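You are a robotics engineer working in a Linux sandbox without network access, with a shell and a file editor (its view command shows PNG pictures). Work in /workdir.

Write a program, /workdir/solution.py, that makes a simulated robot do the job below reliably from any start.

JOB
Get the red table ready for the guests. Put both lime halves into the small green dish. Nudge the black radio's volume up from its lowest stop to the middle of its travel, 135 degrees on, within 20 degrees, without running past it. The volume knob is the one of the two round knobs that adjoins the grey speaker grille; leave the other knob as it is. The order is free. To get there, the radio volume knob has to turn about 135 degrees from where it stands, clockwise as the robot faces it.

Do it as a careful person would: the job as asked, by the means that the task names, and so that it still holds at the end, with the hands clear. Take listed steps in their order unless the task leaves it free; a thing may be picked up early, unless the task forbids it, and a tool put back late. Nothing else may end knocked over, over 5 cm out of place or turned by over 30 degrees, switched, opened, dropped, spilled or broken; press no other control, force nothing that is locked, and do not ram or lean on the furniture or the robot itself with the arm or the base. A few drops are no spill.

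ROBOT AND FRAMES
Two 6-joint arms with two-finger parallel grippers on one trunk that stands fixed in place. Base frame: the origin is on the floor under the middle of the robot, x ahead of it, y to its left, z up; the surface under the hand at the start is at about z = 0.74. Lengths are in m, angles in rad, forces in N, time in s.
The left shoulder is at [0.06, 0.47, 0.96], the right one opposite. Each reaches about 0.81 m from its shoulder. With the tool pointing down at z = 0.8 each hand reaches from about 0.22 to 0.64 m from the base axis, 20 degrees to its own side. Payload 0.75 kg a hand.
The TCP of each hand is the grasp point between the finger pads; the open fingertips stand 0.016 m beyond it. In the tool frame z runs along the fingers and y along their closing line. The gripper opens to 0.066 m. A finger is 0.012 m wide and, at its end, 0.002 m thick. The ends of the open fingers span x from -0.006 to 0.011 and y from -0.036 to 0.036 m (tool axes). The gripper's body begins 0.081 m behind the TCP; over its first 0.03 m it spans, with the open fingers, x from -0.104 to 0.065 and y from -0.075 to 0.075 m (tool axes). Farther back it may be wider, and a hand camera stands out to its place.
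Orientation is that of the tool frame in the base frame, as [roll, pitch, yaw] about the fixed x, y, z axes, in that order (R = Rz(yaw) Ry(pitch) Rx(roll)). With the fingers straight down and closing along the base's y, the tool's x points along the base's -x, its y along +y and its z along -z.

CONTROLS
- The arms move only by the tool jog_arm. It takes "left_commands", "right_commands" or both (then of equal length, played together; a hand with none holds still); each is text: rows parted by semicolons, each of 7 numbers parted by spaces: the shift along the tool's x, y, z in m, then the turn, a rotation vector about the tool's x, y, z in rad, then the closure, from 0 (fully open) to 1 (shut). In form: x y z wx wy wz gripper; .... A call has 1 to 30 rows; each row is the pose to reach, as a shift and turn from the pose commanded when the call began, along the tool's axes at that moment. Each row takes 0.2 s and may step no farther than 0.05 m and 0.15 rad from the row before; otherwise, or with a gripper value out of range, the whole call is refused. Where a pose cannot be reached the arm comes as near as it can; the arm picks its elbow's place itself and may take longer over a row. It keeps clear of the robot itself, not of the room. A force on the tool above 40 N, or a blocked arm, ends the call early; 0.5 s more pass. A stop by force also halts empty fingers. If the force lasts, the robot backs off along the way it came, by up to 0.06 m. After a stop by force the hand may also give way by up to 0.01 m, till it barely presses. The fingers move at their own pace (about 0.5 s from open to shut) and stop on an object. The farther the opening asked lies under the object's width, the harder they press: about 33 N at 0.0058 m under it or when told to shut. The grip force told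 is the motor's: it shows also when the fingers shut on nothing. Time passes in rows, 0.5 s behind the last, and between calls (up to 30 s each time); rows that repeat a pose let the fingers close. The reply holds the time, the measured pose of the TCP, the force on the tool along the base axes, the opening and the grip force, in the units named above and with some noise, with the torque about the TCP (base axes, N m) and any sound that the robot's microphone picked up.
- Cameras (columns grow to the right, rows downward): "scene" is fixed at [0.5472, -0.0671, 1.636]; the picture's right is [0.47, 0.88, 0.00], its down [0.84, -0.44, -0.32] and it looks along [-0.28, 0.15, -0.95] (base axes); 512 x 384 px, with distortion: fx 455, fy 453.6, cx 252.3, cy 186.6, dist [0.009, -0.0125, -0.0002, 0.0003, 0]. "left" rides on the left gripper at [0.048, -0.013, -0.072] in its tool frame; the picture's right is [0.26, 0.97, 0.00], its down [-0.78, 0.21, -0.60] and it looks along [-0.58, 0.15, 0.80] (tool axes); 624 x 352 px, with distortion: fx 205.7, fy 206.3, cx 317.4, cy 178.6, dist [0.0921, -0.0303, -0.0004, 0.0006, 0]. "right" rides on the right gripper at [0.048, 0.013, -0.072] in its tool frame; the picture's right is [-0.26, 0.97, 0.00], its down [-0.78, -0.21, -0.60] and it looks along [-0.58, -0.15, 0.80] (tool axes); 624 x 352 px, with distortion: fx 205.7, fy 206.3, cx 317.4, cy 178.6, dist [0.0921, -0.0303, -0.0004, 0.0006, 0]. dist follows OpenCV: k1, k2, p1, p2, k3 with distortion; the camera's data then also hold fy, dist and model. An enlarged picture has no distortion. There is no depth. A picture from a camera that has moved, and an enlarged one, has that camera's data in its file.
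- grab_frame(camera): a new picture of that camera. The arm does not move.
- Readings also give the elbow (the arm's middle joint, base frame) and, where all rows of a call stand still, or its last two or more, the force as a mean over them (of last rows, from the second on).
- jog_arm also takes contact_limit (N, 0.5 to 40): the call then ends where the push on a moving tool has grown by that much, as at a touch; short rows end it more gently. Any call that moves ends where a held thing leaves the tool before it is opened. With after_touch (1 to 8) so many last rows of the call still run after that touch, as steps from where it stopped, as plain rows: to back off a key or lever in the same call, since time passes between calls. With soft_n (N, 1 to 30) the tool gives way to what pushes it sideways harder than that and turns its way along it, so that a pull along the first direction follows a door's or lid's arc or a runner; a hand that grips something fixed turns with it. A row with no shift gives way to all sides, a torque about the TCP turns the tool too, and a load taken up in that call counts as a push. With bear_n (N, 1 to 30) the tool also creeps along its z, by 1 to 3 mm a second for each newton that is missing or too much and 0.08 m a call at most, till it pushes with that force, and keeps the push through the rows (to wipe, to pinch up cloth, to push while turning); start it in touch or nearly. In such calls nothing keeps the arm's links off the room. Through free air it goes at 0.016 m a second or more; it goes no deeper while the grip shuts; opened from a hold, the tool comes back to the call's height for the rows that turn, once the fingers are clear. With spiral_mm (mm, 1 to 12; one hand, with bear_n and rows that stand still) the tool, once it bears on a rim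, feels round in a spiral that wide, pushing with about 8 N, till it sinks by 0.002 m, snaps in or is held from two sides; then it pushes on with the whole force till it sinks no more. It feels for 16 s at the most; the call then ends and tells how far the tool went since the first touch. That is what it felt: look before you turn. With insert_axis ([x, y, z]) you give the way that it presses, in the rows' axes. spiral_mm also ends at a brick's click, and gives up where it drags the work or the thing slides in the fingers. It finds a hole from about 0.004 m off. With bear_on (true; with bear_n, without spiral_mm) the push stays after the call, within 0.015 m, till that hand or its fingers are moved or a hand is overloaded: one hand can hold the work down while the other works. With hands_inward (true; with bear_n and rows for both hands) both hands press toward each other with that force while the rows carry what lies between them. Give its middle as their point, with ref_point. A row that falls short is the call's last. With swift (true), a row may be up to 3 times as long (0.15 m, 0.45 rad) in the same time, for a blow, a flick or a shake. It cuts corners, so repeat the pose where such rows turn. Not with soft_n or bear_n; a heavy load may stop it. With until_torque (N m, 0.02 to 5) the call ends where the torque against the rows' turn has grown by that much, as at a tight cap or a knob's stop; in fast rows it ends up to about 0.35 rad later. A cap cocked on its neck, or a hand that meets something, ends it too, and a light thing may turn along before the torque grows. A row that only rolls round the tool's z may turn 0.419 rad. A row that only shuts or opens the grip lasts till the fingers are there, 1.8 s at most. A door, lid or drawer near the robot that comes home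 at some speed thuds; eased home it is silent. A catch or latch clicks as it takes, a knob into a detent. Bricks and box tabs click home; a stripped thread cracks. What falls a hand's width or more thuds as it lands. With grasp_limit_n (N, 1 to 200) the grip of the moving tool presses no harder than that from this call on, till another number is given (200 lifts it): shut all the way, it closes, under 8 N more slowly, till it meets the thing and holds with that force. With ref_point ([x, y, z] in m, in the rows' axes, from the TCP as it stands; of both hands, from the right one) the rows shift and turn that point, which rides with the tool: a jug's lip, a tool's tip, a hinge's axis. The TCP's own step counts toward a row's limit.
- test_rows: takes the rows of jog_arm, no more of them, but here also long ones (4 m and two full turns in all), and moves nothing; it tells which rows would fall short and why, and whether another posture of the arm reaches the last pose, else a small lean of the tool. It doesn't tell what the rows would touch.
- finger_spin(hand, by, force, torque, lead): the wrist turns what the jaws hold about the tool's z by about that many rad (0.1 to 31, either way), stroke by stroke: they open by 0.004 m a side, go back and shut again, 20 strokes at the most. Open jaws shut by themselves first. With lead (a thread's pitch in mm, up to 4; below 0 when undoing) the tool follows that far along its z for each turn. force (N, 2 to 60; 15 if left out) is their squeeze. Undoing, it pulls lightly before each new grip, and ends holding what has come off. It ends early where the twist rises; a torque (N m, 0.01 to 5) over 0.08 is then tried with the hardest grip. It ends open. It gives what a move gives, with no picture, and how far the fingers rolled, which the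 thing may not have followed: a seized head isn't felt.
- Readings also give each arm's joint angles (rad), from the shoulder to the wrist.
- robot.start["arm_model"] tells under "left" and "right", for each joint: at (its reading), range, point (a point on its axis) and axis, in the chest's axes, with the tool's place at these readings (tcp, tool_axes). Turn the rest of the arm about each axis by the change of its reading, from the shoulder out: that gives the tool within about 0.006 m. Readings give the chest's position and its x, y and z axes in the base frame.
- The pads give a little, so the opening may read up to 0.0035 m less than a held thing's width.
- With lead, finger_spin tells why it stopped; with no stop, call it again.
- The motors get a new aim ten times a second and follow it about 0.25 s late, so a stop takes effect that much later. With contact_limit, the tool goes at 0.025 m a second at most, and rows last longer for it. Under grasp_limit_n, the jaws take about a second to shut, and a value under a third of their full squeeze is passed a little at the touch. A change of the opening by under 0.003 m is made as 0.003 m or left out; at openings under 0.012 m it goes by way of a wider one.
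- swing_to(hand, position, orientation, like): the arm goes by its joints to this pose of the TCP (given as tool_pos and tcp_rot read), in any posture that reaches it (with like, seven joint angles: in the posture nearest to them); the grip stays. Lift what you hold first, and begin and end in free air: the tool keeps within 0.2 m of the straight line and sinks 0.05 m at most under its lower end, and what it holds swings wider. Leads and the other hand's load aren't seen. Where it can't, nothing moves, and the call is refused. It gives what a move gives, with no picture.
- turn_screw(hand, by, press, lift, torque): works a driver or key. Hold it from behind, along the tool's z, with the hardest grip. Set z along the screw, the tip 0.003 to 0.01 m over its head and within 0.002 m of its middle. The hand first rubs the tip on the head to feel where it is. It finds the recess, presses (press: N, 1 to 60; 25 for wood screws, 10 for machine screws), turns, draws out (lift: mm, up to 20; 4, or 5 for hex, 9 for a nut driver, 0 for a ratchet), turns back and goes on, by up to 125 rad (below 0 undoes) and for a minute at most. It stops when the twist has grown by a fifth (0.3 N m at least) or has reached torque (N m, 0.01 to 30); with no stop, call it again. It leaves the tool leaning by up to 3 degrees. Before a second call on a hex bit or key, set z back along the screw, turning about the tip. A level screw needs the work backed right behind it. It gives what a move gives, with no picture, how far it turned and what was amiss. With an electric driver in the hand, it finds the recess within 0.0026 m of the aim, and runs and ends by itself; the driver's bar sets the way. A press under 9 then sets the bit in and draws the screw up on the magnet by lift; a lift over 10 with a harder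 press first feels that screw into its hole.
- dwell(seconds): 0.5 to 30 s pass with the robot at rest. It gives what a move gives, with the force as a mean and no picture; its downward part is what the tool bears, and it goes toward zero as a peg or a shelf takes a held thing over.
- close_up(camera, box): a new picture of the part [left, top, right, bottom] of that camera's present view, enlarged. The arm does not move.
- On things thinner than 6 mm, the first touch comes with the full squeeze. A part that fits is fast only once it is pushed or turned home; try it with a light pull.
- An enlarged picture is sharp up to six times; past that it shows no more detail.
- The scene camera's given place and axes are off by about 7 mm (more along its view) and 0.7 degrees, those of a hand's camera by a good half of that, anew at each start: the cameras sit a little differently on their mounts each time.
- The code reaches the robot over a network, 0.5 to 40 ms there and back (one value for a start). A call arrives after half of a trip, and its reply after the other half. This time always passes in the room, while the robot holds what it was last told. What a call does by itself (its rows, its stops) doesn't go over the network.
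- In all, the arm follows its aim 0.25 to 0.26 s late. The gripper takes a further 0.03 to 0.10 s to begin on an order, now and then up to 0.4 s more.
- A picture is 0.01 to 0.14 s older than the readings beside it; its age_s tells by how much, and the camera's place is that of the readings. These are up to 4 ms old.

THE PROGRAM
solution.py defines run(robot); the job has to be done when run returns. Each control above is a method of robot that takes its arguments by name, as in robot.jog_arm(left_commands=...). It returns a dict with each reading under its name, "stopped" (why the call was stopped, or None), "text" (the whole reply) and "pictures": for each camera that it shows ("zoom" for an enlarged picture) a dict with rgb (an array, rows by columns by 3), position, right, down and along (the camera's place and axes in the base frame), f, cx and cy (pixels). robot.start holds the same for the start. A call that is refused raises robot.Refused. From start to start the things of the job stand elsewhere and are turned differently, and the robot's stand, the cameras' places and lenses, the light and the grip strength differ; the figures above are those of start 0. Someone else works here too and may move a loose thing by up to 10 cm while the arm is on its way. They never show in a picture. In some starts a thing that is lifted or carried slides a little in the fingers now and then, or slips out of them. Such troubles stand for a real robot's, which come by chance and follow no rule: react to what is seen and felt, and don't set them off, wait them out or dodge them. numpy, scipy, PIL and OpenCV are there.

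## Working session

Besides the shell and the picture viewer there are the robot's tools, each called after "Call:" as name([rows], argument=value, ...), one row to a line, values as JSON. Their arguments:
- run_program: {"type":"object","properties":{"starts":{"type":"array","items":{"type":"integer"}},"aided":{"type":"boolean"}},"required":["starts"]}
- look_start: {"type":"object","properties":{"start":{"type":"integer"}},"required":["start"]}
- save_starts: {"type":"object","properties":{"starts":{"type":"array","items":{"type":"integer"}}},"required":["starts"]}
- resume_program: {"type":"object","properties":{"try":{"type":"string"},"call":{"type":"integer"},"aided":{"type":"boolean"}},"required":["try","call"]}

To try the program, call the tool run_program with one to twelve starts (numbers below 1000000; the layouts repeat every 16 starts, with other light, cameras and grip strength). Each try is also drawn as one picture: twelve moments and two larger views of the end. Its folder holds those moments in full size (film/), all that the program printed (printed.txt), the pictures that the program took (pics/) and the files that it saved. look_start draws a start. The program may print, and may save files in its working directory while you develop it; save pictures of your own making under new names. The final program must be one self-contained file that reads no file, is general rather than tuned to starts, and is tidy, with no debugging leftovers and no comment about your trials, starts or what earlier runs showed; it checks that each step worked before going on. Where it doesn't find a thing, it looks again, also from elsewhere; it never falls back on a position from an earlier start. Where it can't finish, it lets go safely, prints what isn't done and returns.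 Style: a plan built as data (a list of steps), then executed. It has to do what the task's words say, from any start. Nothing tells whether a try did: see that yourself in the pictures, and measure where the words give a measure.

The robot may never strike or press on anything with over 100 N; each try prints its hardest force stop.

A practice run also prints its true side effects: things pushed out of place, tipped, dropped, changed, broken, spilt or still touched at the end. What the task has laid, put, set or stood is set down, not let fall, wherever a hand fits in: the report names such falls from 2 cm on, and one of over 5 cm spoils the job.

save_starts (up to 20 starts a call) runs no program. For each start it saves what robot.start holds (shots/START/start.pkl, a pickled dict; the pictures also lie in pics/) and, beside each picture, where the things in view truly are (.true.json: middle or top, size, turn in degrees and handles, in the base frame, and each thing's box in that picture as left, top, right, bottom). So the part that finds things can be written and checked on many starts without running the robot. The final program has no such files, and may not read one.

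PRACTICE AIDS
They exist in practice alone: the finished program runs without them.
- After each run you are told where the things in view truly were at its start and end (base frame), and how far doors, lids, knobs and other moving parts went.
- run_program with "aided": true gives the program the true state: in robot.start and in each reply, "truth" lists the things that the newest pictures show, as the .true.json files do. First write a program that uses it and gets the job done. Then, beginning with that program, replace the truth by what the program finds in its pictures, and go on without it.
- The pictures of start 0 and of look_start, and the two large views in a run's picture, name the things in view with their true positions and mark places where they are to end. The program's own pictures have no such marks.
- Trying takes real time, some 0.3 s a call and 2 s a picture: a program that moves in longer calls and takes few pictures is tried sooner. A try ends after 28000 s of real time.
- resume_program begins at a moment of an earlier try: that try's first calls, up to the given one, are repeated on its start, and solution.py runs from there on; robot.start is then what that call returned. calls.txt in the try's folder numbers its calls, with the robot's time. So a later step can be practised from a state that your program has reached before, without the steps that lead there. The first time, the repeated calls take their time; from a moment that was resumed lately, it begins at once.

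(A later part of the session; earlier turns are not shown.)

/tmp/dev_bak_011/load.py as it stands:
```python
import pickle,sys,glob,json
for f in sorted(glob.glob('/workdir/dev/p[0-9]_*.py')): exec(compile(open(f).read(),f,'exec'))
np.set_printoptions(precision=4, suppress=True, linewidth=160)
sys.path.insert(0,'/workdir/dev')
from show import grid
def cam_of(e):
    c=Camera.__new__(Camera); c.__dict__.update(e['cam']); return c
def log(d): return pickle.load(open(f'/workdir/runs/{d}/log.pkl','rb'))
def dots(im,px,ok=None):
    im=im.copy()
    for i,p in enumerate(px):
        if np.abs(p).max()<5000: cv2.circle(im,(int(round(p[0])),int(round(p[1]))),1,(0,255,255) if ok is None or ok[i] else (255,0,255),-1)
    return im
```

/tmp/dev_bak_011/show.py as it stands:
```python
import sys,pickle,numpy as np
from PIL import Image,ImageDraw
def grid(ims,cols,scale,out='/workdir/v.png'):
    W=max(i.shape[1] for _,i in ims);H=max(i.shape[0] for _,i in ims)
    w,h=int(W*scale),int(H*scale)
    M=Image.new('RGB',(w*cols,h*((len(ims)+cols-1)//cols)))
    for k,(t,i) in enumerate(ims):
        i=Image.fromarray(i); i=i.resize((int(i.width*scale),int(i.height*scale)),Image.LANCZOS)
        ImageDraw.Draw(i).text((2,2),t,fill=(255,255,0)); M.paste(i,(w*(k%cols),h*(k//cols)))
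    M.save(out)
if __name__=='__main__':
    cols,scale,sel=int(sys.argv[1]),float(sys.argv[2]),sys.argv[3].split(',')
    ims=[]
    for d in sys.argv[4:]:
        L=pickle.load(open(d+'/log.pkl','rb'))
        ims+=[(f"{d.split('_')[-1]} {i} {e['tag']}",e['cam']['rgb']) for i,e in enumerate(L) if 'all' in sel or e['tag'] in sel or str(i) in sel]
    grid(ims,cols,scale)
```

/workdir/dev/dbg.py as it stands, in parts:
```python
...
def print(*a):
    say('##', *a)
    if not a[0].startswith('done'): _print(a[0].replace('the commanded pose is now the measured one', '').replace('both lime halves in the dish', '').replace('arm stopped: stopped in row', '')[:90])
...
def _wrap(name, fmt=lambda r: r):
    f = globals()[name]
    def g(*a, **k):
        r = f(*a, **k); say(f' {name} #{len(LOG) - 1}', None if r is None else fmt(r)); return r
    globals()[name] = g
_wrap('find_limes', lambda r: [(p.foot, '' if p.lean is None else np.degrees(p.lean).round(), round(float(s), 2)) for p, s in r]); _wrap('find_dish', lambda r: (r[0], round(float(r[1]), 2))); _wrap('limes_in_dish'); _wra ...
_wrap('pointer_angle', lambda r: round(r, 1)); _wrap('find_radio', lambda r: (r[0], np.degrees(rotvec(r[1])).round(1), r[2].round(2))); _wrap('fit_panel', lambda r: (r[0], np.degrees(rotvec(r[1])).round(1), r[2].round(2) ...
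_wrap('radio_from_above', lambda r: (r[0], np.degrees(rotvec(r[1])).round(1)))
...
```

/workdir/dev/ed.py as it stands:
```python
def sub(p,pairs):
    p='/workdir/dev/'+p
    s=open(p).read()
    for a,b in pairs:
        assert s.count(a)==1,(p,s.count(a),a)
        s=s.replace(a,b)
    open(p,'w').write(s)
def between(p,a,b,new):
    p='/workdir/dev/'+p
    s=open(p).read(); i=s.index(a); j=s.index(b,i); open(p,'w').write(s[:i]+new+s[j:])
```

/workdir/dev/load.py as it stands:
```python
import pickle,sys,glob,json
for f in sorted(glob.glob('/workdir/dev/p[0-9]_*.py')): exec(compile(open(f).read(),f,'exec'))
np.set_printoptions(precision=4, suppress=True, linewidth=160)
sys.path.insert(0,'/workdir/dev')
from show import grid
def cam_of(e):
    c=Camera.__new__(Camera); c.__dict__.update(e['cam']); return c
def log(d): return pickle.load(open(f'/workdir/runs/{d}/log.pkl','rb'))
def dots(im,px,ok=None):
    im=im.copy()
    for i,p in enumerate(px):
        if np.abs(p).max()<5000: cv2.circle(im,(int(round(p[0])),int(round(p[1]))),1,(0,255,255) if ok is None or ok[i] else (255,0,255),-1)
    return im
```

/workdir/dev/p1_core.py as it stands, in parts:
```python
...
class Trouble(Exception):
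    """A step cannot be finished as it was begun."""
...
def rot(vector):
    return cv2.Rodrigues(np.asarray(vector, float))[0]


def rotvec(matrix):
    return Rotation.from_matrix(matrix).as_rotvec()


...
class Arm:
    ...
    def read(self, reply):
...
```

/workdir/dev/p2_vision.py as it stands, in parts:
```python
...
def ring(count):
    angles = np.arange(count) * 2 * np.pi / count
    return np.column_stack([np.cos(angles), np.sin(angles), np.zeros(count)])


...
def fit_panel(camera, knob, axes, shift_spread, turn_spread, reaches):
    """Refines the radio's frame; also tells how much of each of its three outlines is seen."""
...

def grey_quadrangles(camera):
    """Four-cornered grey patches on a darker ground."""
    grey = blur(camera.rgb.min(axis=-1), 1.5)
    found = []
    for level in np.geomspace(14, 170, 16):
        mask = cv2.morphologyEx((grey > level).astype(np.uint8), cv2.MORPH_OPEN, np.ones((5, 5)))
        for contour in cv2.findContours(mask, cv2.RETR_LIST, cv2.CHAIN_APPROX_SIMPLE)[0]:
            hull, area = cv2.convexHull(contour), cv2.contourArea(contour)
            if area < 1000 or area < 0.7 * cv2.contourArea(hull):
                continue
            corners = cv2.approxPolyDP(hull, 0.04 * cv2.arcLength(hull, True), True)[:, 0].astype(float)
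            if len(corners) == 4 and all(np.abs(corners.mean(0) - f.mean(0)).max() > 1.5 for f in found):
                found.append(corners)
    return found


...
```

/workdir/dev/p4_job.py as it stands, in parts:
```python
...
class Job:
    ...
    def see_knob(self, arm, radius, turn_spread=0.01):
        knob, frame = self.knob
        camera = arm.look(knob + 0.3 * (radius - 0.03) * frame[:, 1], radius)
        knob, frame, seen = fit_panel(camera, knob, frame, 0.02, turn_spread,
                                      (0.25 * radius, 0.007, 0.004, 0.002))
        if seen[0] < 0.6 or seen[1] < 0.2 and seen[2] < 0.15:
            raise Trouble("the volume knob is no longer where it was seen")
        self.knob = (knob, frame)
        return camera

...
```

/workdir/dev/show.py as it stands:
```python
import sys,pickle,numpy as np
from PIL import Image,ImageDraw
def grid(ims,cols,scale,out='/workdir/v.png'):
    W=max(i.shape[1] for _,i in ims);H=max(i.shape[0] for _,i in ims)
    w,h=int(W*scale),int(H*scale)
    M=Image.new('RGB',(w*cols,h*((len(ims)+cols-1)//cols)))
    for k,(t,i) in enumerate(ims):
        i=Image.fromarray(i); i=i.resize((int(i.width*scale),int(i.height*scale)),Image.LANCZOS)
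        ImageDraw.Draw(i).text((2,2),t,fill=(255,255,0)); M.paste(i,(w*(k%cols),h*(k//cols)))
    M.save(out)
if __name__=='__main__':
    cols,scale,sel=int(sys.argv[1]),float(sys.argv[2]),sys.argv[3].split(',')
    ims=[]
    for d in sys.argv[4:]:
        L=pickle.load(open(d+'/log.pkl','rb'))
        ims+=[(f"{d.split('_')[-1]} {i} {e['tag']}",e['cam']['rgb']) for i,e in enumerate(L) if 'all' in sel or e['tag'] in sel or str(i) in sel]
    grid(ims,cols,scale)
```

Call:
run_program(starts=[49,51,53,57,59,60,62,63,64,68])

```text
start 49: the program ran to its end; ended at 258 s after 182 calls; force stops 0; side effects: none; picture: runs/014_start49/film.png
truly, at the start (base frame, m): lime half middle [0.3, -0.122, 0.75], turned -173.0 degrees; lime dish middle [0.472, 0.157, 0.76], turned -180.0 degrees; lime half middle [0.334, 0.15, 0.75], turned 117.0 degrees; radio volume knob middle [0.511, -0.202, 0.796], turned to 0.0 degrees (shut 0.0, open 270.0); radio middle [0.562, -0.15, 0.836], turned -90.0 degrees; radio tuning knob middle [0.511, -0.249, 0.796], turned to 0.0 degrees (shut 0.0, open 270.0); domino 3-3 middle [0.36, -0.336, 0.744], turned 87.0 degrees; domino 0-4 middle [0.3, -0.336, 0.744], turned 92.0 degrees; domino 1-3 middle [0.42, -0.336, 0.744], turned 91.0 degrees; domino 1-6 middle [0.36, -0.37, 0.744], turned 89.0 degrees; domino 4-6 middle [0.3, -0.37, 0.744], turned 94.0 degrees; domino 6-6 middle [0.48, -0.336, 0.744], turned 86.0 degrees; domino 1-2 middle [0.42, -0.37, 0.744], turned 93.0 degrees; domino 4-5 middle [0.36, -0.404, 0.744], turned 91.0 degrees; domino 0-0 middle [0.3, -0.404, 0.744], turned 87.0 degrees; domino 0-1 middle [0.48, -0.37, 0.744], turned 88.0 degrees
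truly, at the end (base frame, m): lime half middle [0.486, 0.15, 0.764], turned 173.0 degrees; lime dish middle [0.471, 0.157, 0.76], turned -180.0 degrees; lime half middle [0.464, 0.158, 0.754], turned 126.0 degrees; radio volume knob middle [0.512, -0.202, 0.796], turned to 130.4 degrees (shut 0.0, open 270.0); domino 2-4 middle [0.3, -0.438, 0.744], turned 89.0 degrees; domino 0-0 middle [0.3, -0.404, 0.744], turned 87.0 degrees; domino 2-6 middle [0.3, -0.472, 0.744], turned 91.0 degrees; domino 4-6 middle [0.3, -0.37, 0.744], turned 94.0 degrees; domino 3-5 middle [0.3, -0.506, 0.744], turned 93.0 degrees; domino 0-4 middle [0.3, -0.336, 0.744], turned 92.0 degrees; domino 3-4 middle [0.36, -0.438, 0.744], turned 93.0 degrees; domino 4-5 middle [0.36, -0.404, 0.744], turned 91.0 degrees; domino 2-5 middle [0.36, -0.472, 0.744], turned 86.0 degrees; domino 1-6 middle [0.36, -0.37, 0.744], turned 89.0 degrees; domino 0-3 middle [0.3, -0.54, 0.744], turned 86.0 degrees; domino 2-3 middle [0.36, -0.506, 0.744], turned 88.0 degrees
truly, parts that move: radio volume knob turns from 0 (shut) to 270 (open) degrees: 0 at the start, 0 to 130.5 on the way, 130.4 at the end; radio tuning knob turns from 0 (shut) to 270 (open) degrees: 0 at the start, 0 to 0 on the way, 0 at the end
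: the half is no longer where it was seen
: the right  5 (right hand): the held thing left the tool; 
: the right  2 (right hand): the held thing left the tool;

start 51: the program ran to its end; ended at 290 s after 172 calls; force stops 0; side effects: none; picture: runs/014_start51/film.png
truly, at the start (base frame, m): lime half middle [0.33, -0.038, 0.75], turned 82.0 degrees; lime dish middle [0.493, 0.094, 0.76], turned 30.0 degrees; lime half middle [0.266, 0.098, 0.75], turned 47.0 degrees; radio volume knob middle [0.511, -0.202, 0.796], turned to 0.0 degrees (shut 0.0, open 270.0); radio tuning knob middle [0.511, -0.249, 0.796], turned to 0.0 degrees (shut 0.0, open 270.0); radio middle [0.562, -0.15, 0.836], turned -90.0 degrees; domino 3-3 middle [0.36, -0.336, 0.744], turned 87.0 degrees; domino 1-3 middle [0.42, -0.336, 0.744], turned 91.0 degrees; domino 0-4 middle [0.3, -0.336, 0.744], turned 92.0 degrees; domino 1-6 middle [0.36, -0.37, 0.744], turned 89.0 degrees; domino 6-6 middle [0.48, -0.336, 0.744], turned 86.0 degrees; domino 1-2 middle [0.42, -0.37, 0.744], turned 93.0 degrees; domino 4-6 middle [0.3, -0.37, 0.744], turned 94.0 degrees; domino 0-1 middle [0.48, -0.37, 0.744], turned 88.0 degrees; domino 4-5 middle [0.36, -0.404, 0.744], turned 91.0 degrees; domino 0-6 middle [0.42, -0.404, 0.744], turned 86.0 degrees
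truly, at the end (base frame, m): lime half middle [0.497, 0.09, 0.754], turned 48.0 degrees; lime dish middle [0.493, 0.092, 0.76], turned 30.0 degrees; lime half middle [0.481, 0.077, 0.766], turned 141.0 degrees; radio volume knob middle [0.511, -0.202, 0.796], turned to 0.0 degrees (shut 0.0, open 270.0); domino 2-4 middle [0.3, -0.438, 0.744], turned 89.0 degrees; domino 0-0 middle [0.3, -0.404, 0.744], turned 87.0 degrees; domino 2-6 middle [0.3, -0.472, 0.744], turned 91.0 degrees; domino 4-6 middle [0.3, -0.37, 0.744], turned 94.0 degrees; domino 3-5 middle [0.3, -0.506, 0.744], turned 93.0 degrees; domino 3-4 middle [0.36, -0.438, 0.744], turned 93.0 degrees; domino 4-5 middle [0.36, -0.404, 0.744], turned 91.0 degrees; domino 0-4 middle [0.3, -0.336, 0.744], turned 92.0 degrees; domino 2-5 middle [0.36, -0.472, 0.744], turned 86.0 degrees; domino 1-6 middle [0.36, -0.37, 0.744], turned 89.0 degrees; domino 0-3 middle [0.3, -0.54, 0.744], turned 86.0 degrees; domino 2-3 middle [0.36, -0.506, 0.744], turned 88.0 degrees
truly, parts that move: radio volume knob turns from 0 (shut) to 270 (open) degrees: 0 at the start, 0 to 0 on the way, 0 at the end; radio tuning knob turns from 0 (shut) to 270 (open) degrees: 0 at the start, 0 to 0 on the way, 0 at the end
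: the left  5 (left hand): the held thing left the tool; 
: the left  7 (left hand): the held thing left the tool; 
: the left  3 (left hand): the held thing left the tool; 
volume knob at the middle of its travel: the volume knob is no longer where it was seen
volume knob at the middle of its travel: the volume knob is no longer where it was seen
volume knob at the middle of its travel: the volume knob is no longer where it was seen
volume knob at the middle of its travel: the volume knob is no longer where it was seen
NOT DONE: volume knob at the middle of its travel (the volume knob is no longer where it w

start 53: the program ran to its end; ended at 196 s after 145 calls; force stops 0; side effects: none; picture: runs/014_start53/film.png
truly, at the start (base frame, m): lime half middle [0.366, -0.074, 0.75], turned 49.0 degrees; lime dish middle [0.391, 0.207, 0.76], turned 119.0 degrees; lime half middle [0.264, 0.212, 0.75], turned 105.0 degrees; radio volume knob middle [0.461, -0.152, 0.796], turned to 0.0 degrees (shut 0.0, open 270.0); radio middle [0.512, -0.1, 0.836], turned -90.0 degrees; radio tuning knob middle [0.461, -0.199, 0.796], turned to 0.0 degrees (shut 0.0, open 270.0); domino 3-3 middle [0.31, -0.286, 0.744], turned 87.0 degrees; domino 1-3 middle [0.37, -0.286, 0.744], turned 91.0 degrees; domino 0-4 middle [0.25, -0.286, 0.744], turned 92.0 degrees; domino 6-6 middle [0.43, -0.286, 0.744], turned 86.0 degrees; domino 1-6 middle [0.31, -0.32, 0.744], turned 89.0 degrees; domino 1-2 middle [0.37, -0.32, 0.744], turned 93.0 degrees; domino 4-6 middle [0.25, -0.32, 0.744], turned 94.0 degrees; domino 0-1 middle [0.43, -0.32, 0.744], turned 88.0 degrees; domino 4-5 middle [0.31, -0.354, 0.744], turned 91.0 degrees; domino 0-6 middle [0.37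, -0.354, 0.744], turned 86.0 degrees
truly, at the end (base frame, m): lime half middle [0.376, 0.209, 0.764], turned 72.0 degrees; lime dish middle [0.392, 0.206, 0.76], turned 118.0 degrees; lime half middle [0.398, 0.202, 0.754], turned 84.0 degrees; radio volume knob middle [0.46, -0.149, 0.796], turned to 129.2 degrees (shut 0.0, open 270.0); domino 2-6 middle [0.25, -0.422, 0.744], turned 91.0 degrees; domino 2-4 middle [0.25, -0.388, 0.744], turned 89.0 degrees; domino 3-5 middle [0.25, -0.456, 0.744], turned 93.0 degrees; domino 2-5 middle [0.31, -0.422, 0.744], turned 86.0 degrees; domino 3-4 middle [0.31, -0.388, 0.744], turned 93.0 degrees; domino 2-3 middle [0.31, -0.456, 0.744], turned 88.0 degrees; domino 0-0 middle [0.25, -0.354, 0.744], turned 87.0 degrees; domino 0-3 middle [0.25, -0.49, 0.744], turned 86.0 degrees; domino 4-5 middle [0.31, -0.354, 0.744], turned 91.0 degrees; domino 1-1 middle [0.31, -0.49, 0.744], turned 90.0 degrees; domino 4-4 middle [0.37, -0.422, 0.744], turned 90.0 degrees; domino 4-6 middle [0.25, -0.32, 0.744], turned 94.0 degrees
truly, parts that move: radio volume knob turns from 0 (shut) to 270 (open) degrees: 0 at the start, 0 to 129.2 on the way, 129.2 at the end; radio tuning knob turns from 0 (shut) to 270 (open) degrees: 0 at the start, 0 to 0 on the way, 0 at the end

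start 57: the program ran to its end; ended at 177 s after 131 calls; force stops 0; side effects: none; picture: runs/014_start57/film.png
truly, at the start (base frame, m): lime half middle [0.282, 0.044, 0.75], turned -147.0 degrees; lime dish middle [0.483, 0.125, 0.76], turned 132.0 degrees; lime half middle [0.326, 0.146, 0.75], turned -4.0 degrees; radio volume knob middle [0.511, -0.202, 0.796], turned to 0.0 degrees (shut 0.0, open 270.0); radio middle [0.562, -0.15, 0.836], turned -90.0 degrees; radio tuning knob middle [0.511, -0.249, 0.796], turned to 0.0 degrees (shut 0.0, open 270.0); domino 1-3 middle [0.42, -0.336, 0.744], turned 91.0 degrees; domino 3-3 middle [0.36, -0.336, 0.744], turned 87.0 degrees; domino 6-6 middle [0.48, -0.336, 0.744], turned 86.0 degrees; domino 0-4 middle [0.3, -0.336, 0.744], turned 92.0 degrees; domino 1-2 middle [0.42, -0.37, 0.744], turned 93.0 degrees; domino 1-6 middle [0.36, -0.37, 0.744], turned 89.0 degrees; domino 0-1 middle [0.48, -0.37, 0.744], turned 88.0 degrees; domino 4-6 middle [0.3, -0.37, 0.744], turned 94.0 degrees; domino 0-6 middle [0.42, -0.404, 0.744], turned 86.0 degrees; domino 4-5 middle [0.36, -0.404, 0.744], turned 91.0 degrees
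truly, at the end (base frame, m): lime half middle [0.465, 0.133, 0.764], turned -128.0 degrees; lime dish middle [0.482, 0.128, 0.76], turned 132.0 degrees; lime half middle [0.486, 0.127, 0.754], turned 6.0 degrees; radio volume knob middle [0.512, -0.202, 0.796], turned to 130.4 degrees (shut 0.0, open 270.0); domino 2-4 middle [0.3, -0.438, 0.744], turned 89.0 degrees; domino 0-0 middle [0.3, -0.404, 0.744], turned 87.0 degrees; domino 2-6 middle [0.3, -0.472, 0.744], turned 91.0 degrees; domino 4-6 middle [0.3, -0.37, 0.744], turned 94.0 degrees; domino 3-5 middle [0.3, -0.506, 0.744], turned 93.0 degrees; domino 0-4 middle [0.3, -0.336, 0.744], turned 92.0 degrees; domino 3-4 middle [0.36, -0.438, 0.744], turned 93.0 degrees; domino 4-5 middle [0.36, -0.404, 0.744], turned 91.0 degrees; domino 2-5 middle [0.36, -0.472, 0.744], turned 86.0 degrees; domino 1-6 middle [0.36, -0.37, 0.744], turned 89.0 degrees; domino 0-3 middle [0.3, -0.54, 0.744], turned 86.0 degrees; domino 2-3 middle [0.36, -0.506, 0.744], turned 88.0 degrees
truly, parts that move: radio volume knob turns from 0 (shut) to 270 (open) degrees: 0 at the start, 0 to 130.5 on the way, 130.4 at the end; radio tuning knob turns from 0 (shut) to 270 (open) degrees: 0 at the start, 0 to 0 on the way, 0 at the end

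start 59: the program ran to its end; ended at 150 s after 105 calls; force stops 0; side effects: none; picture: runs/014_start59/film.png
truly, at the start (base frame, m): lime half middle [0.257, -0.06, 0.75], turned 72.0 degrees; lime dish middle [0.467, 0.126, 0.76], turned 178.0 degrees; lime half middle [0.34, 0.14, 0.75], turned 179.0 degrees; radio volume knob middle [0.461, -0.202, 0.796], turned to 0.0 degrees (shut 0.0, open 270.0); radio tuning knob middle [0.461, -0.249, 0.796], turned to 0.0 degrees (shut 0.0, open 270.0); radio middle [0.512, -0.15, 0.836], turned -90.0 degrees; domino 6-6 middle [0.43, -0.336, 0.744], turned 86.0 degrees; domino 1-3 middle [0.37, -0.336, 0.744], turned 91.0 degrees; domino 3-3 middle [0.31, -0.336, 0.744], turned 87.0 degrees; domino 0-1 middle [0.43, -0.37, 0.744], turned 88.0 degrees; domino 1-2 middle [0.37, -0.37, 0.744], turned 93.0 degrees; domino 1-6 middle [0.31, -0.37, 0.744], turned 89.0 degrees; domino 0-2 middle [0.43, -0.404, 0.744], turned 90.0 degrees; domino 0-6 middle [0.37, -0.404, 0.744], turned 86.0 degrees; domino 0-4 middle [0.25, -0.336, 0.744], turned 92.0 degrees; domino 4-5 middle [0.31, -0.404, 0.744], turned 91.0 degrees
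truly, at the end (base frame, m): lime half middle [0.484, 0.129, 0.764], turned 98.0 degrees; lime dish middle [0.467, 0.125, 0.76], turned 178.0 degrees; lime half middle [0.462, 0.125, 0.754], turned 178.0 degrees; radio volume knob middle [0.461, -0.202, 0.796], turned to 0.0 degrees (shut 0.0, open 270.0); domino 2-4 middle [0.25, -0.438, 0.744], turned 89.0 degrees; domino 0-0 middle [0.25, -0.404, 0.744], turned 87.0 degrees; domino 3-4 middle [0.31, -0.438, 0.744], turned 93.0 degrees; domino 4-5 middle [0.31, -0.404, 0.744], turned 91.0 degrees; domino 2-6 middle [0.25, -0.472, 0.744], turned 91.0 degrees; domino 4-6 middle [0.25, -0.37, 0.744], turned 94.0 degrees; domino 2-5 middle [0.31, -0.472, 0.744], turned 86.0 degrees; domino 1-6 middle [0.31, -0.37, 0.744], turned 89.0 degrees; domino 3-5 middle [0.25, -0.506, 0.744], turned 93.0 degrees; domino 2-3 middle [0.31, -0.506, 0.744], turned 88.0 degrees; domino 0-4 middle [0.25, -0.336, 0.744], turned 92.0 degrees; domino 3-3 middle [0.31, -0.336, 0.744], turned 87.0 degrees
truly, parts that move: radio volume knob turns from 0 (shut) to 270 (open) degrees: 0 at the start, 0 to 0 on the way, 0 at the end; radio tuning knob turns from 0 (shut) to 270 (open) degrees: 0 at the start, 0 to 0 on the way, 0 at the end
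volume knob at the middle of its travel: the volume knob is no longer where it was seen
volume knob at the middle of its travel: the volume knob is no longer where it was seen
volume knob at the middle of its travel: the volume knob is no longer where it was seen
volume knob at the middle of its travel: the volume knob is no longer where it was seen
NOT DONE: volume knob at the middle of its travel (the volume knob is no longer where it w

start 60: the program ran to its end; ended at 163 s after 134 calls; force stops 0; side effects: none; picture: runs/014_start60/film.png
truly, at the start (base frame, m): lime half middle [0.293, -0.069, 0.75], turned -162.0 degrees; lime dish middle [0.512, 0.064, 0.76], turned -178.0 degrees; lime half middle [0.333, 0.147, 0.75], turned 108.0 degrees; radio volume knob middle [0.511, -0.202, 0.796], turned to 0.0 degrees (shut 0.0, open 270.0); radio middle [0.562, -0.15, 0.836], turned -90.0 degrees; radio tuning knob middle [0.511, -0.249, 0.796], turned to 0.0 degrees (shut 0.0, open 270.0); domino 0-4 middle [0.3, -0.336, 0.744], turned 92.0 degrees; domino 3-3 middle [0.36, -0.336, 0.744], turned 87.0 degrees; domino 4-6 middle [0.3, -0.37, 0.744], turned 94.0 degrees; domino 1-3 middle [0.42, -0.336, 0.744], turned 91.0 degrees; domino 1-6 middle [0.36, -0.37, 0.744], turned 89.0 degrees; domino 0-0 middle [0.3, -0.404, 0.744], turned 87.0 degrees; domino 1-2 middle [0.42, -0.37, 0.744], turned 93.0 degrees; domino 4-5 middle [0.36, -0.404, 0.744], turned 91.0 degrees; domino 6-6 middle [0.48, -0.336, 0.744], turned 86.0 degrees
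truly, at the end (base frame, m): lime half middle [0.497, 0.078, 0.764], turned -140.0 degrees; lime dish middle [0.51, 0.066, 0.76], turned -176.0 degrees; lime half middle [0.511, 0.06, 0.754], turned -161.0 degrees; radio volume knob middle [0.511, -0.202, 0.796], turned to 132.2 degrees (shut 0.0, open 270.0); domino 0-0 middle [0.3, -0.404, 0.744], turned 87.0 degrees; domino 2-4 middle [0.3, -0.438, 0.744], turned 89.0 degrees; domino 4-6 middle [0.3, -0.37, 0.744], turned 94.0 degrees; domino 2-6 middle [0.3, -0.472, 0.744], turned 91.0 degrees; domino 0-4 middle [0.3, -0.336, 0.744], turned 92.0 degrees; domino 4-5 middle [0.36, -0.404, 0.744], turned 91.0 degrees; domino 3-5 middle [0.3, -0.506, 0.744], turned 93.0 degrees; domino 3-4 middle [0.36, -0.438, 0.744], turned 93.0 degrees; domino 1-6 middle [0.36, -0.37, 0.744], turned 89.0 degrees; domino 2-5 middle [0.36, -0.472, 0.744], turned 86.0 degrees; domino 3-3 middle [0.36, -0.336, 0.744], turned 87.0 degrees; domino 0-3 middle [0.3, -0.54, 0.744], turned 86.0 degrees
truly, parts that move: radio volume knob turns from 0 (shut) to 270 (open) degrees: 0 at the start, 0 to 132.2 on the way, 132.2 at the end; radio tuning knob turns from 0 (shut) to 270 (open) degrees: 0 at the start, 0 to 0 on the way, 0 at the end

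start 62: the program ran to its end; ended at 267 s after 155 calls; force stops 0; side effects: none; picture: runs/014_start62/film.png
truly, at the start (base frame, m): lime half middle [0.362, -0.101, 0.75], turned 44.0 degrees; lime dish middle [0.426, 0.008, 0.76], turned 68.0 degrees; lime half middle [0.297, 0.057, 0.75], turned 37.0 degrees; radio volume knob middle [0.511, -0.202, 0.796], turned to 0.0 degrees (shut 0.0, open 270.0); radio middle [0.562, -0.15, 0.836], turned -90.0 degrees; radio tuning knob middle [0.511, -0.249, 0.796], turned to 0.0 degrees (shut 0.0, open 270.0); domino 0-4 middle [0.3, -0.336, 0.744], turned 92.0 degrees; domino 3-3 middle [0.36, -0.336, 0.744], turned 87.0 degrees; domino 4-6 middle [0.3, -0.37, 0.744], turned 94.0 degrees; domino 1-6 middle [0.36, -0.37, 0.744], turned 89.0 degrees; domino 1-3 middle [0.42, -0.336, 0.744], turned 91.0 degrees; domino 0-0 middle [0.3, -0.404, 0.744], turned 87.0 degrees
truly, at the end (base frame, m): lime half middle [0.412, -0.005, 0.764], turned 35.0 degrees; lime dish middle [0.426, 0.003, 0.76], turned 66.0 degrees; lime half middle [0.433, 0.007, 0.754], turned 35.0 degrees; radio volume knob middle [0.513, -0.202, 0.796], turned to 128.9 degrees (shut 0.0, open 270.0); domino 2-4 middle [0.3, -0.438, 0.744], turned 89.0 degrees; domino 0-0 middle [0.3, -0.404, 0.744], turned 87.0 degrees; domino 2-6 middle [0.3, -0.472, 0.744], turned 91.0 degrees; domino 4-6 middle [0.3, -0.37, 0.744], turned 94.0 degrees; domino 3-5 middle [0.3, -0.506, 0.744], turned 93.0 degrees; domino 0-4 middle [0.3, -0.336, 0.744], turned 92.0 degrees; domino 3-4 middle [0.36, -0.438, 0.744], turned 93.0 degrees; domino 4-5 middle [0.36, -0.404, 0.744], turned 91.0 degrees; domino 2-5 middle [0.36,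 -0.472, 0.744], turned 86.0 degrees; domino 1-6 middle [0.36, -0.37, 0.744], turned 89.0 degrees; domino 0-3 middle [0.3, -0.54, 0.744], turned 86.0 degrees; domino 2-3 middle [0.36, -0.506, 0.744], turned 88.0 degrees
truly, parts that move: radio volume knob turns from 0 (shut) to 270 (open) degrees: 0 at the start, 0 to 128.9 on the way, 128.9 at the end; radio tuning knob turns from 0 (shut) to 270 (open) degrees: 0 at the start, 0 to 0 on the way, 0 at the end

start 63: the program ran to its end; ended at 169 s after 121 calls; force stops 0; side effects: none; picture: runs/014_start63/film.png
truly, at the start (base frame, m): lime half middle [0.365, -0.088, 0.75], turned -62.0 degrees; lime dish middle [0.418, 0.123, 0.76], turned -10.0 degrees; lime half middle [0.279, -0.015, 0.75], turned -114.0 degrees; radio volume knob middle [0.461, -0.152, 0.796], turned to 0.0 degrees (shut 0.0, open 270.0); radio tuning knob middle [0.461, -0.199, 0.796], turned to 0.0 degrees (shut 0.0, open 270.0); radio middle [0.512, -0.1, 0.836], turned -90.0 degrees; domino 3-3 middle [0.31, -0.286, 0.744], turned 87.0 degrees; domino 1-3 middle [0.37, -0.286, 0.744], turned 91.0 degrees; domino 0-4 middle [0.25, -0.286, 0.744], turned 92.0 degrees; domino 1-6 middle [0.31, -0.32, 0.744], turned 89.0 degrees; domino 1-2 middle [0.37, -0.32, 0.744], turned 93.0 degrees; domino 4-6 middle [0.25, -0.32, 0.744], turned 94.0 degrees; domino 6-6 middle [0.43, -0.286, 0.744], turned 86.0 degrees; domino 4-5 middle [0.31, -0.354, 0.744], turned 91.0 degrees; domino 0-1 middle [0.43, -0.32, 0.744], turned 88.0 degrees; domino 0-6 middle [0.37, -0.354, 0.744], turned 86.0 degrees
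truly, at the end (base frame, m): lime half middle [0.399, 0.127, 0.764], turned -15.0 degrees; lime dish middle [0.415, 0.125, 0.76], turned -12.0 degrees; lime half middle [0.423, 0.123, 0.754], turned -94.0 degrees; radio volume knob middle [0.461, -0.151, 0.796], turned to 133.2 degrees (shut 0.0, open 270.0); domino 2-6 middle [0.25, -0.422, 0.744], turned 91.0 degrees; domino 2-4 middle [0.25, -0.388, 0.744], turned 89.0 degrees; domino 3-5 middle [0.25, -0.456, 0.744], turned 93.0 degrees; domino 2-5 middle [0.31, -0.422, 0.744], turned 86.0 degrees; domino 3-4 middle [0.31, -0.388, 0.744], turned 93.0 degrees; domino 2-3 middle [0.31, -0.456, 0.744], turned 88.0 degrees; domino 0-0 middle [0.25, -0.354, 0.744], turned 87.0 degrees; domino 0-3 middle [0.25, -0.49, 0.744], turned 86.0 degrees; domino 4-5 middle [0.31, -0.354, 0.744], turned 91.0 degrees; domino 1-1 middle [0.31, -0.49, 0.744], turned 90.0 degrees; domino 4-4 middle [0.37, -0.422, 0.744], turned 90.0 degrees; domino 4-6 middle [0.25, -0.32, 0.744], turned 94.0 degrees
truly, parts that move: radio volume knob turns from 0 (shut) to 270 (open) degrees: 0 at the start, 0 to 133.2 on the way, 133.2 at the end; radio tuning knob turns from 0 (shut) to 270 (open) degrees: 0 at the start, 0 to 0 on the way, 0 at the end

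start 64: the program ran to its end; ended at 172 s after 139 calls; force stops 0; side effects: none; picture: runs/014_start64/film.png
truly, at the start (base frame, m): lime half middle [0.403, -0.054, 0.75], turned -124.0 degrees; lime dish middle [0.537, 0.128, 0.76], turned -73.0 degrees; lime half middle [0.346, 0.11, 0.75], turned 77.0 degrees; radio volume knob middle [0.511, -0.152, 0.796], turned to 0.0 degrees (shut 0.0, open 270.0); radio tuning knob middle [0.511, -0.199, 0.796], turned to 0.0 degrees (shut 0.0, open 270.0); domino 0-4 middle [0.3, -0.286, 0.744], turned 92.0 degrees; radio middle [0.562, -0.1, 0.836], turned -90.0 degrees; domino 3-3 middle [0.36, -0.286, 0.744], turned 87.0 degrees; domino 1-3 middle [0.42, -0.286, 0.744], turned 91.0 degrees; domino 4-6 middle [0.3, -0.32, 0.744], turned 94.0 degrees; domino 1-6 middle [0.36, -0.32, 0.744], turned 89.0 degrees; domino 1-2 middle [0.42, -0.32, 0.744], turned 93.0 degrees; domino 6-6 middle [0.48, -0.286, 0.744], turned 86.0 degrees; domino 0-0 middle [0.3, -0.354, 0.744], turned 87.0 degrees; domino 4-5 middle [0.36, -0.354, 0.744], turned 91.0 degrees; domino 0-6 middle [0.42, -0.354, 0.744], turned 86.0 degrees
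truly, at the end (base frame, m): lime half middle [0.52, 0.129, 0.764], turned -118.0 degrees; lime dish middle [0.536, 0.126, 0.76], turned -77.0 degrees; lime half middle [0.543, 0.121, 0.754], turned 75.0 degrees; radio volume knob middle [0.511, -0.151, 0.796], turned to 129.7 degrees (shut 0.0, open 270.0); domino 2-6 middle [0.3, -0.422, 0.744], turned 91.0 degrees; domino 2-4 middle [0.3, -0.388, 0.744], turned 89.0 degrees; domino 3-5 middle [0.3, -0.456, 0.744], turned 93.0 degrees; domino 0-0 middle [0.3, -0.354, 0.744], turned 87.0 degrees; domino 0-3 middle [0.3, -0.49, 0.744], turned 86.0 degrees; domino 2-5 middle [0.36, -0.422, 0.744], turned 86.0 degrees; domino 3-4 middle [0.36, -0.388, 0.744], turned 93.0 degrees; domino 2-3 middle [0.36, -0.456, 0.744], turned 88.0 degrees; domino 4-6 middle [0.3, -0.32, 0.744], turned 94.0 degrees; domino 4-5 middle [0.36, -0.354, 0.744], turned 91.0 degrees; domino 1-1 middle [0.36, -0.49, 0.744], turned 90.0 degrees; domino 1-6 middle [0.36, -0.32, 0.744], turned 89.0 degrees
truly, parts that move: radio volume knob turns from 0 (shut) to 270 (open) degrees: 0 at the start, 0 to 129.7 on the way, 129.7 at the end; radio tuning knob turns from 0 (shut) to 270 (open) degrees: 0 at the start, 0 to 0 on the way, 0 at the end

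start 68: the program ran to its end; ended at 184 s after 145 calls; force stops 0; side effects: none; picture: runs/014_start68/film.png
truly, at the start (base frame, m): lime half middle [0.392, -0.021, 0.75], turned 60.0 degrees; lime dish middle [0.383, 0.236, 0.76], turned 176.0 degrees; lime half middle [0.266, 0.179, 0.75], turned 28.0 degrees; radio volume knob middle [0.461, -0.102, 0.796], turned to 0.0 degrees (shut 0.0, open 270.0); radio tuning knob middle [0.461, -0.149, 0.796], turned to 0.0 degrees (shut 0.0, open 270.0); radio middle [0.512, -0.05, 0.836], turned -90.0 degrees; domino 1-3 middle [0.37, -0.236, 0.744], turned 91.0 degrees; domino 3-3 middle [0.31, -0.236, 0.744], turned 87.0 degrees; domino 6-6 middle [0.43, -0.236, 0.744], turned 86.0 degrees; domino 0-4 middle [0.25, -0.236, 0.744], turned 92.0 degrees; domino 1-2 middle [0.37, -0.27, 0.744], turned 93.0 degrees; domino 1-6 middle [0.31, -0.27, 0.744], turned 89.0 degrees; domino 0-1 middle [0.43, -0.27, 0.744], turned 88.0 degrees; domino 4-6 middle [0.25, -0.27, 0.744], turned 94.0 degrees; domino 0-6 middle [0.37, -0.304, 0.744], turned 86.0 degrees; domino 4-5 middle [0.31, -0.304, 0.744], turned 91.0 degrees
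truly, at the end (base frame, m): lime half middle [0.401, 0.234, 0.764], turned -131.0 degrees; lime dish middle [0.386, 0.238, 0.76], turned 179.0 degrees; lime half middle [0.378, 0.239, 0.754], turned 10.0 degrees; radio volume knob middle [0.462, -0.097, 0.796], turned to 130.6 degrees (shut 0.0, open 270.0); domino 3-5 middle [0.25, -0.406, 0.744], turned 93.0 degrees; domino 0-3 middle [0.25, -0.44, 0.744], turned 86.0 degrees; domino 2-3 middle [0.31, -0.406, 0.744], turned 88.0 degrees; domino 1-1 middle [0.31, -0.44, 0.744], turned 90.0 degrees; domino 2-6 middle [0.25, -0.372, 0.744], turned 91.0 degrees; domino 2-5 middle [0.31, -0.372, 0.744], turned 86.0 degrees; domino 2-4 middle [0.25, -0.338, 0.744], turned 89.0 degrees; domino 3-4 middle [0.31, -0.338, 0.744], turned 93.0 degrees; domino 2-2 middle [0.37, -0.406, 0.744], turned 92.0 degrees; domino 1-4 middle [0.37, -0.44, 0.744], turned 94.0 degrees; domino 4-4 middle [0.37, -0.372, 0.744], turned 90.0 degrees; domino 0-0 middle [0.25, -0.304, 0.744], turned 87.0 degrees
truly, parts that move: radio volume knob turns from 0 (shut) to 270 (open) degrees: 0 at the start, 0 to 130.6 on the way, 130.6 at the end; radio tuning knob turns from 0 (shut) to 270 (open) degrees: 0 at the start, 0 to 0 on the way, 0 at the end
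```

```bash
cd /workdir; for s in 51 59; do grep -B7 -m2 "knob is no longer" runs/014_start$s/log.txt | cut -c1-150; done; python3 - <<'E'
exec(open('dev/load.py').read())
ims=[]
for s in (51,59):
    L=log(f'014_start{s}')
    k=[i for i,e in enumerate(L) if e['tag']=='see_knob'][:2]
    ims+=[(f'{s} {i}',L[i]['cam']['rgb']) for i in [k[0]-1]+k]
grid(ims,3,0.75)
E
```

```text
 fit_panel #50 (([0.6024, 0.0384, 0.7858]), ([ 15.2, -12.8, -1.4]), ([0.06, 0.17, 0.16]))
 fit_panel #50 (([ 0.494 , -0.2162, 0.7817]), ([ 1. , 4.1, -1.7]), ([1. , 0.9 , 0.97]))
 fit_panel #50 (([0.6679, 0.1894, 0.8062]), ([ 10.6,  4.6, -30.8]), ([0. , 0. , 0.25]))
 find_radio #50 (([ 0.494 , -0.2162, 0.7817]), ([ 1. , 4.1, -1.7]), ([1. , 0.9 , 0.97]))
 mv r 251.7 1 [ 0.377 -0.214 0.857] e [-1.4 -1.6 0.5] F [1.1, 3.9, 6.5] w 0.0661 
 mv r 252.4 1 [ 0.394 -0.214 0.847] e [ 0.1 -1.5 0.1] F [-7.5, -9.1, 5.7] w 0.0661 
 fit_panel #51 (([ 0.5021, -0.221 , 0.7883]), ([-2.1, 6. , -2.8]), ([0.25, 1. , 0.37]))
## volume knob at the middle of its travel: the volume knob is no longer where it was seen
--
 fit_panel #52 (([ 0.4939, -0.2156, 0.7816]), ([ 1.1, 3.9, -1.6]), ([0.98, 0.9 , 0.98]))
 fit_panel #52 (([0.6322, 0.0471, 0.7748]), ([27. , -2.9, 15.7]), ([0.12, 0.15, 0.31]))
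 fit_panel #52 (([0.6551, 0.1995, 0.8161]), ([ 11. ,  6.4, -38.9]), ([0., 0., 0.]))
 find_radio #52 (([ 0.4939, -0.2156, 0.7816]), ([ 1.1, 3.9, -1.6]), ([0.98, 0.9 , 0.98]))
 mv r 261.8 1 [ 0.377 -0.214 0.857] e [ 0.1 -1.4 -1.3] F [1.2, 3.8, 6.0] w 0.0661 
 mv r 262.6 1 [ 0.394 -0.214 0.846] e [ 1.7 -0.5 -1.3] F [-7.7, -9.2, 6.4] w 0.0661 
 fit_panel #53 (([ 0.5029, -0.2216, 0.7884]), ([-2.1, 6. , -2.6]), ([0.21, 0.98, 0.35]))
## volume knob at the middle of its travel: the volume knob is no longer where it was seen
## done: both lime halves in the dish
 mv r 112.2 3 [ 0.29 -0.14 0.93] e [ 0.1 -4.3 0.1] F [1.5, 2.7, 6.6] w 0.0659 
 fit_panel #27 (([ 0.4395, -0.2057, 0.782 ]), ([ 1.1, 4.3, -0.7]), ([0.88, 0.96, 1. ]))
 find_radio #27 (([ 0.4395, -0.2057, 0.782 ]), ([ 1.1, 4.3, -0.7]), ([0.88, 0.96, 1. ]))
 mv r 113.6 1 [ 0.323 -0.206 0.858] e [ 2.3 -4.2 1. ] F [-0.8, 4.2, 4.9] w 0.0659 
 mv r 114.3 1 [ 0.34 -0.206 0.847] e [-0.2 0.3 -1.8] F [-5.5, -8.7, 5.4] w 0.0659 
 fit_panel #28 (([ 0.4466, -0.2158, 0.7834]), ([-2.8, 7.2, -2.1]), ([0.25, 1. , 0.35]))
## volume knob at the middle of its travel: the volume knob is no longer where it was seen
 mv r 119.1 3 [ 0.27 -0.42 1.03] e [-1.  1.  0.5] F [-0.7, 2.3, -9.4] w 0.0659 
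 mv r 122.3 3 [ 0.29 -0.14 0.93] e [ 1.3 0.3 -1.7] F [0.4, 3.8, 6.4] w 0.0659 
 fit_panel #29 (([ 0.4396, -0.2054, 0.7817]), ([ 1.2, 4.4, -0.7]), ([0.9 , 0.98, 1. ]))
 find_radio #29 (([ 0.4396, -0.2054, 0.7817]), ([ 1.2, 4.4, -0.7]), ([0.9 , 0.98, 1. ]))
 mv r 123.8 1 [ 0.323 -0.205 0.858] e [0.8 0.8 2.2] F [0.4, 4.2, 4.9] w 0.0659 
 mv r 124.5 1 [ 0.34 -0.205 0.847] e [1.3 2.2 1.1] F [-5.4, -9.9, 5.8] w 0.0659 
 fit_panel #30 (([ 0.4468, -0.2156, 0.7841]), ([-2.6, 6.9, -1.9]), ([0.25, 1. , 0.38]))
## volume knob at the middle of its travel: the volume knob is no longer where it was seen
```

View /workdir/v.png

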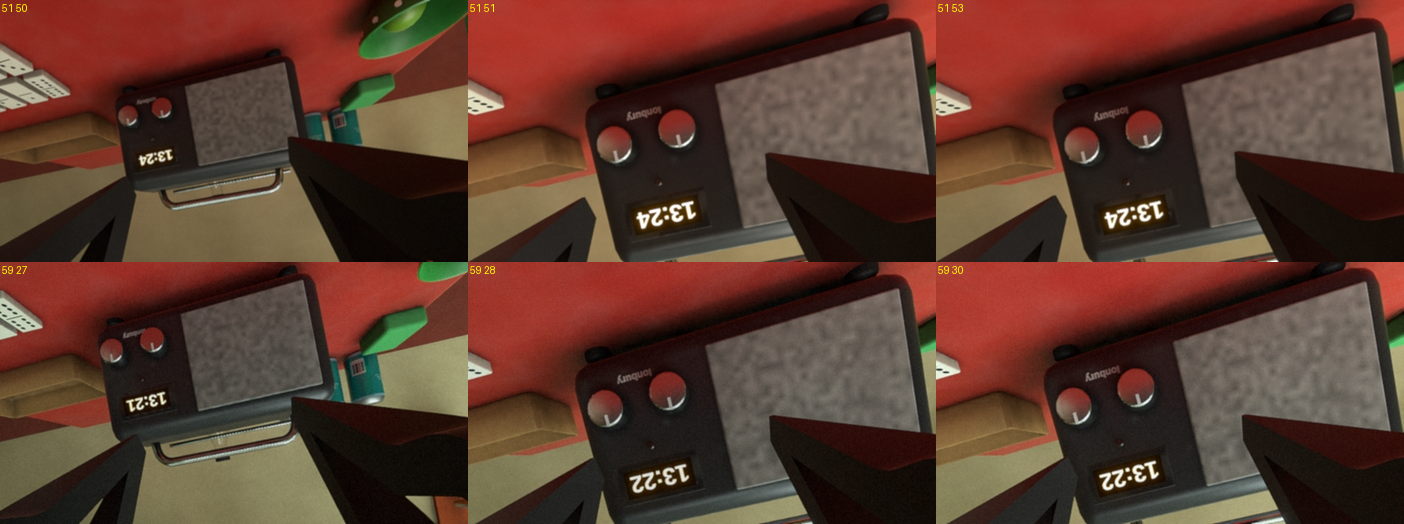

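```bash
cd /workdir; python3 - <<'E'
exec(open('dev/ed.py').read())
sub('p2_vision.py',[('''def grey_quadrangles''','''def track_panel(camera, knob, axes, turn_spread, reach):
    """The radio's frame within about reach of the given one, or None."""
    best = (0.0, None)
    for shift in (np.zeros(3), *(reach * ring(6)[:, [2, 0, 1]]), *(2 * reach * ring(10)[:, [2, 0, 1]])):
        *frame, seen = fit_panel(camera, knob + axes @ shift, axes, 0.02, turn_spread, (0.007, 0.004, 0.002))
        if seen[0] > 0.6 and (seen[1] > 0.2 or seen[2] > 0.15):
            best = max(best, (seen[0] + seen.sum(), tuple(frame)), key=lambda entry: entry[0])
        if best[0] > 3.0:
            break
    return best[1]


def grey_quadrangles''')])
sub('p4_job.py',[('''        knob, frame, seen = fit_panel(camera, knob, frame, 0.02, turn_spread,
                                      (0.25 * radius, 0.007, 0.004, 0.002))
        if seen[0] < 0.6 or seen[1] < 0.2 and seen[2] < 0.15:
            raise Trouble("the volume knob is no longer where it was seen")
        self.knob = (knob, frame)
''','''        found = track_panel(camera, knob, frame, turn_spread, 0.1 * radius)
        if found is None:
            raise Trouble("the volume knob is no longer where it was seen")
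        self.knob = found
''')])
sub('dbg.py',[("; _wrap('fit_panel', lambda r: (r[0], np.degrees(rotvec(r[1])).round(1), r[2].round(2)))","; _wrap('track_panel', lambda r: (r[0], np.degrees(rotvec(r[1])).round(1)))")])
E
cat > dev/an21.py <<'E'
exec(open('dev/load.py').read())
import os,re,time,multiprocessing as mp
num=r'[-+]?\d*\.?\d+(?:e-?\d+)?'
def f(d):
    L=log(d); T=open(f'runs/{d}/log.txt').read().split('\n'); rng=np.random.default_rng(0); out=[]
    ks=[i for i,e in enumerate(L) if e['tag']=='see_knob']
    for i in ks[:6]+ks[-1:]:
        j=[n for n,l in enumerate(T) if l.startswith(f' fit_panel #{i} ')][0]
        pr=[l for l in T[:j] if l.startswith((' fit_panel',' find_radio'))][-1]
        v=np.array(re.findall(num,pr.split('((')[1]),float); R=rot(np.radians(v[3:6])); e=L[i]; rad=e['radius']
        res=np.array(re.findall(num,T[j].split('((')[1]),float)
        if i!=ks[0] and res[6]>0.6: R=rot(np.radians(res[3:6]))
        k=e['at']-0.3*(rad-0.03)*R[:,1]; c=cam_of(e); sp={0.09:0.05,0.055:0.02}.get(rad,0.01)
        t=time.time(); r0=track_panel(c,k,R,sp,0.1*rad); t=time.time()-t
        if r0 is None: out.append('NONE'); continue
        errs=[]
        for _ in range(4):
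            r=track_panel(c,k+rng.normal(0,0.07*rad,3),rot(rng.normal(0,0.4*sp,3))@R,sp,0.1*rad)
            errs.append(99 if r is None else np.linalg.norm(r[0]-r0[0])*1000)
        out.append(f"[{np.linalg.norm(r0[0]-res[:3])*1000:.1f} {max(errs):.1f} t{t:.1f} s{res[6]+res[6:9].sum():.1f}]")
    return d+' '+' '.join(out)
for o in mp.Pool().map(f,[d for d in sorted(os.listdir('runs')) if d[:3] in('012','014')]): print(o)
E
OMP_NUM_THREADS=1 python3 dev/an21.py
```

```text
012_start18 [0.0 0.6 t0.3 s3.8] [0.1 0.1 t0.0 s3.3] [0.1 0.1 t0.7 s2.7] [0.1 0.1 t0.1 s3.1] [0.0 0.1 t1.1 s2.7] [0.1 0.1 t1.1 s2.7] [0.0 0.1 t1.0 s2.8]
012_start30 [0.0 0.1 t0.1 s3.6] [0.0 0.0 t0.1 s3.3] [0.0 0.1 t1.1 s2.6] [0.0 0.1 t0.1 s3.0] [0.1 0.1 t1.1 s2.5] [0.1 0.1 t0.7 s2.9] [0.1 0.2 t1.2 s2.8]
012_start34 [0.1 0.1 t0.4 s3.8] [0.1 0.1 t0.0 s3.2] [0.1 0.1 t0.9 s2.7] [0.0 0.0 t0.1 s3.0] [0.1 0.2 t1.1 s2.5] [0.1 0.2 t0.7 s2.8] [0.0 0.3 t0.8 s2.7]
012_start37 [0.0 0.1 t0.1 s3.6] [0.1 0.0 t0.1 s3.3] [0.0 0.1 t1.2 s2.6] [0.2 0.3 t1.2 s3.0] [0.2 0.1 t1.0 s2.5] [0.1 0.1 t0.9 s2.6] [0.2 0.2 t1.2 s2.7]
012_start44 [0.3 0.4 t0.4 s3.5] [0.1 0.1 t0.0 s3.3] [0.2 0.2 t0.9 s2.7] [0.1 0.2 t0.1 s3.1] [0.1 0.4 t1.2 s2.5] [0.2 0.4 t1.1 s2.8] [0.2 0.7 t1.1 s2.8]
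012_start7 [0.1 0.3 t0.0 s3.4] [0.1 0.1 t0.0 s3.3] [0.2 0.2 t1.1 s2.7] [0.1 0.1 t0.1 s3.0] [0.1 0.1 t0.7 s2.8] [0.1 0.1 t0.1 s3.0] [0.1 0.1 t1.1 s2.8]
014_start49 [0.1 0.4 t0.0 s3.7] [0.1 0.1 t0.0 s3.3] [0.1 0.1 t0.7 s2.6] [0.1 0.1 t1.1 s3.0] [0.1 0.3 t1.1 s2.6] [0.1 0.2 t1.0 s2.7] [0.2 0.2 t0.8 s2.7]
014_start51 [2.2 9.4 t0.2 s1.9] [2.3 0.1 t0.2 s1.8] [2.3 0.5 t0.2 s1.8] [2.3 0.3 t0.2 s1.8] [2.3 0.3 t0.2 s1.8]
014_start53 [0.1 0.4 t0.1 s3.8] [0.1 0.0 t0.1 s3.3] [0.1 0.1 t1.1 s2.8] [0.1 0.1 t0.1 s3.1] [0.0 0.0 t1.0 s2.7] [0.0 0.3 t0.9 s2.7] [0.1 0.1 t0.9 s2.8]
014_start57 [0.1 0.1 t0.0 s3.6] [0.1 0.6 t0.1 s3.1] [0.0 0.1 t1.0 s2.7] [0.1 0.1 t1.1 s3.0] [0.1 0.1 t1.0 s2.7] [0.2 0.1 t1.1 s2.8] [0.2 0.3 t1.1 s2.9]
014_start59 [2.6 0.3 t0.2 s1.9] [2.4 0.3 t0.2 s1.9] [2.5 0.2 t0.2 s1.8] [2.6 5.4 t0.2 s1.9] [2.6 5.3 t0.3 s1.9]
014_start60 [0.5 0.6 t0.4 s3.5] [0.0 0.1 t0.0 s3.3] [0.1 0.0 t0.9 s2.8] [0.0 0.1 t0.1 s3.1] [0.1 0.2 t1.1 s2.6] [0.1 0.1 t1.1 s2.9] [0.1 0.1 t0.9 s2.8]
014_start62 [0.1 0.1 t0.2 s3.6] [0.1 0.0 t0.0 s3.3] [0.1 0.1 t0.9 s2.8] [0.1 0.1 t0.1 s3.1] [0.1 0.2 t1.0 s2.7] [0.1 0.0 t0.1 s3.0] [0.0 0.0 t0.9 s2.9]
014_start63 [0.1 0.1 t0.0 s3.6] [0.0 0.1 t0.0 s3.2] [0.1 0.0 t0.8 s2.8] [0.0 0.2 t0.1 s3.1] [0.0 0.0 t1.0 s2.6] [0.1 0.1 t1.0 s2.7] [0.0 0.2 t0.7 s2.8]
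014_start64 [0.1 0.7 t0.1 s3.5] [0.0 0.1 t0.1 s3.3] [0.1 0.2 t1.1 s2.7] [0.0 0.1 t0.1 s3.0] [0.1 0.2 t1.2 s2.6] [0.1 0.2 t1.1 s2.7] [0.2 0.2 t1.0 s2.7]
014_start68 [0.1 0.1 t0.1 s3.5] [0.1 0.1 t0.1 s3.3] [0.1 0.1 t1.0 s2.7] [0.0 0.1 t0.1 s3.1] [0.1 0.1 t1.1 s2.6] [0.1 0.1 t1.2 s2.7] [0.0 0.1 t1.1 s2.7]
```

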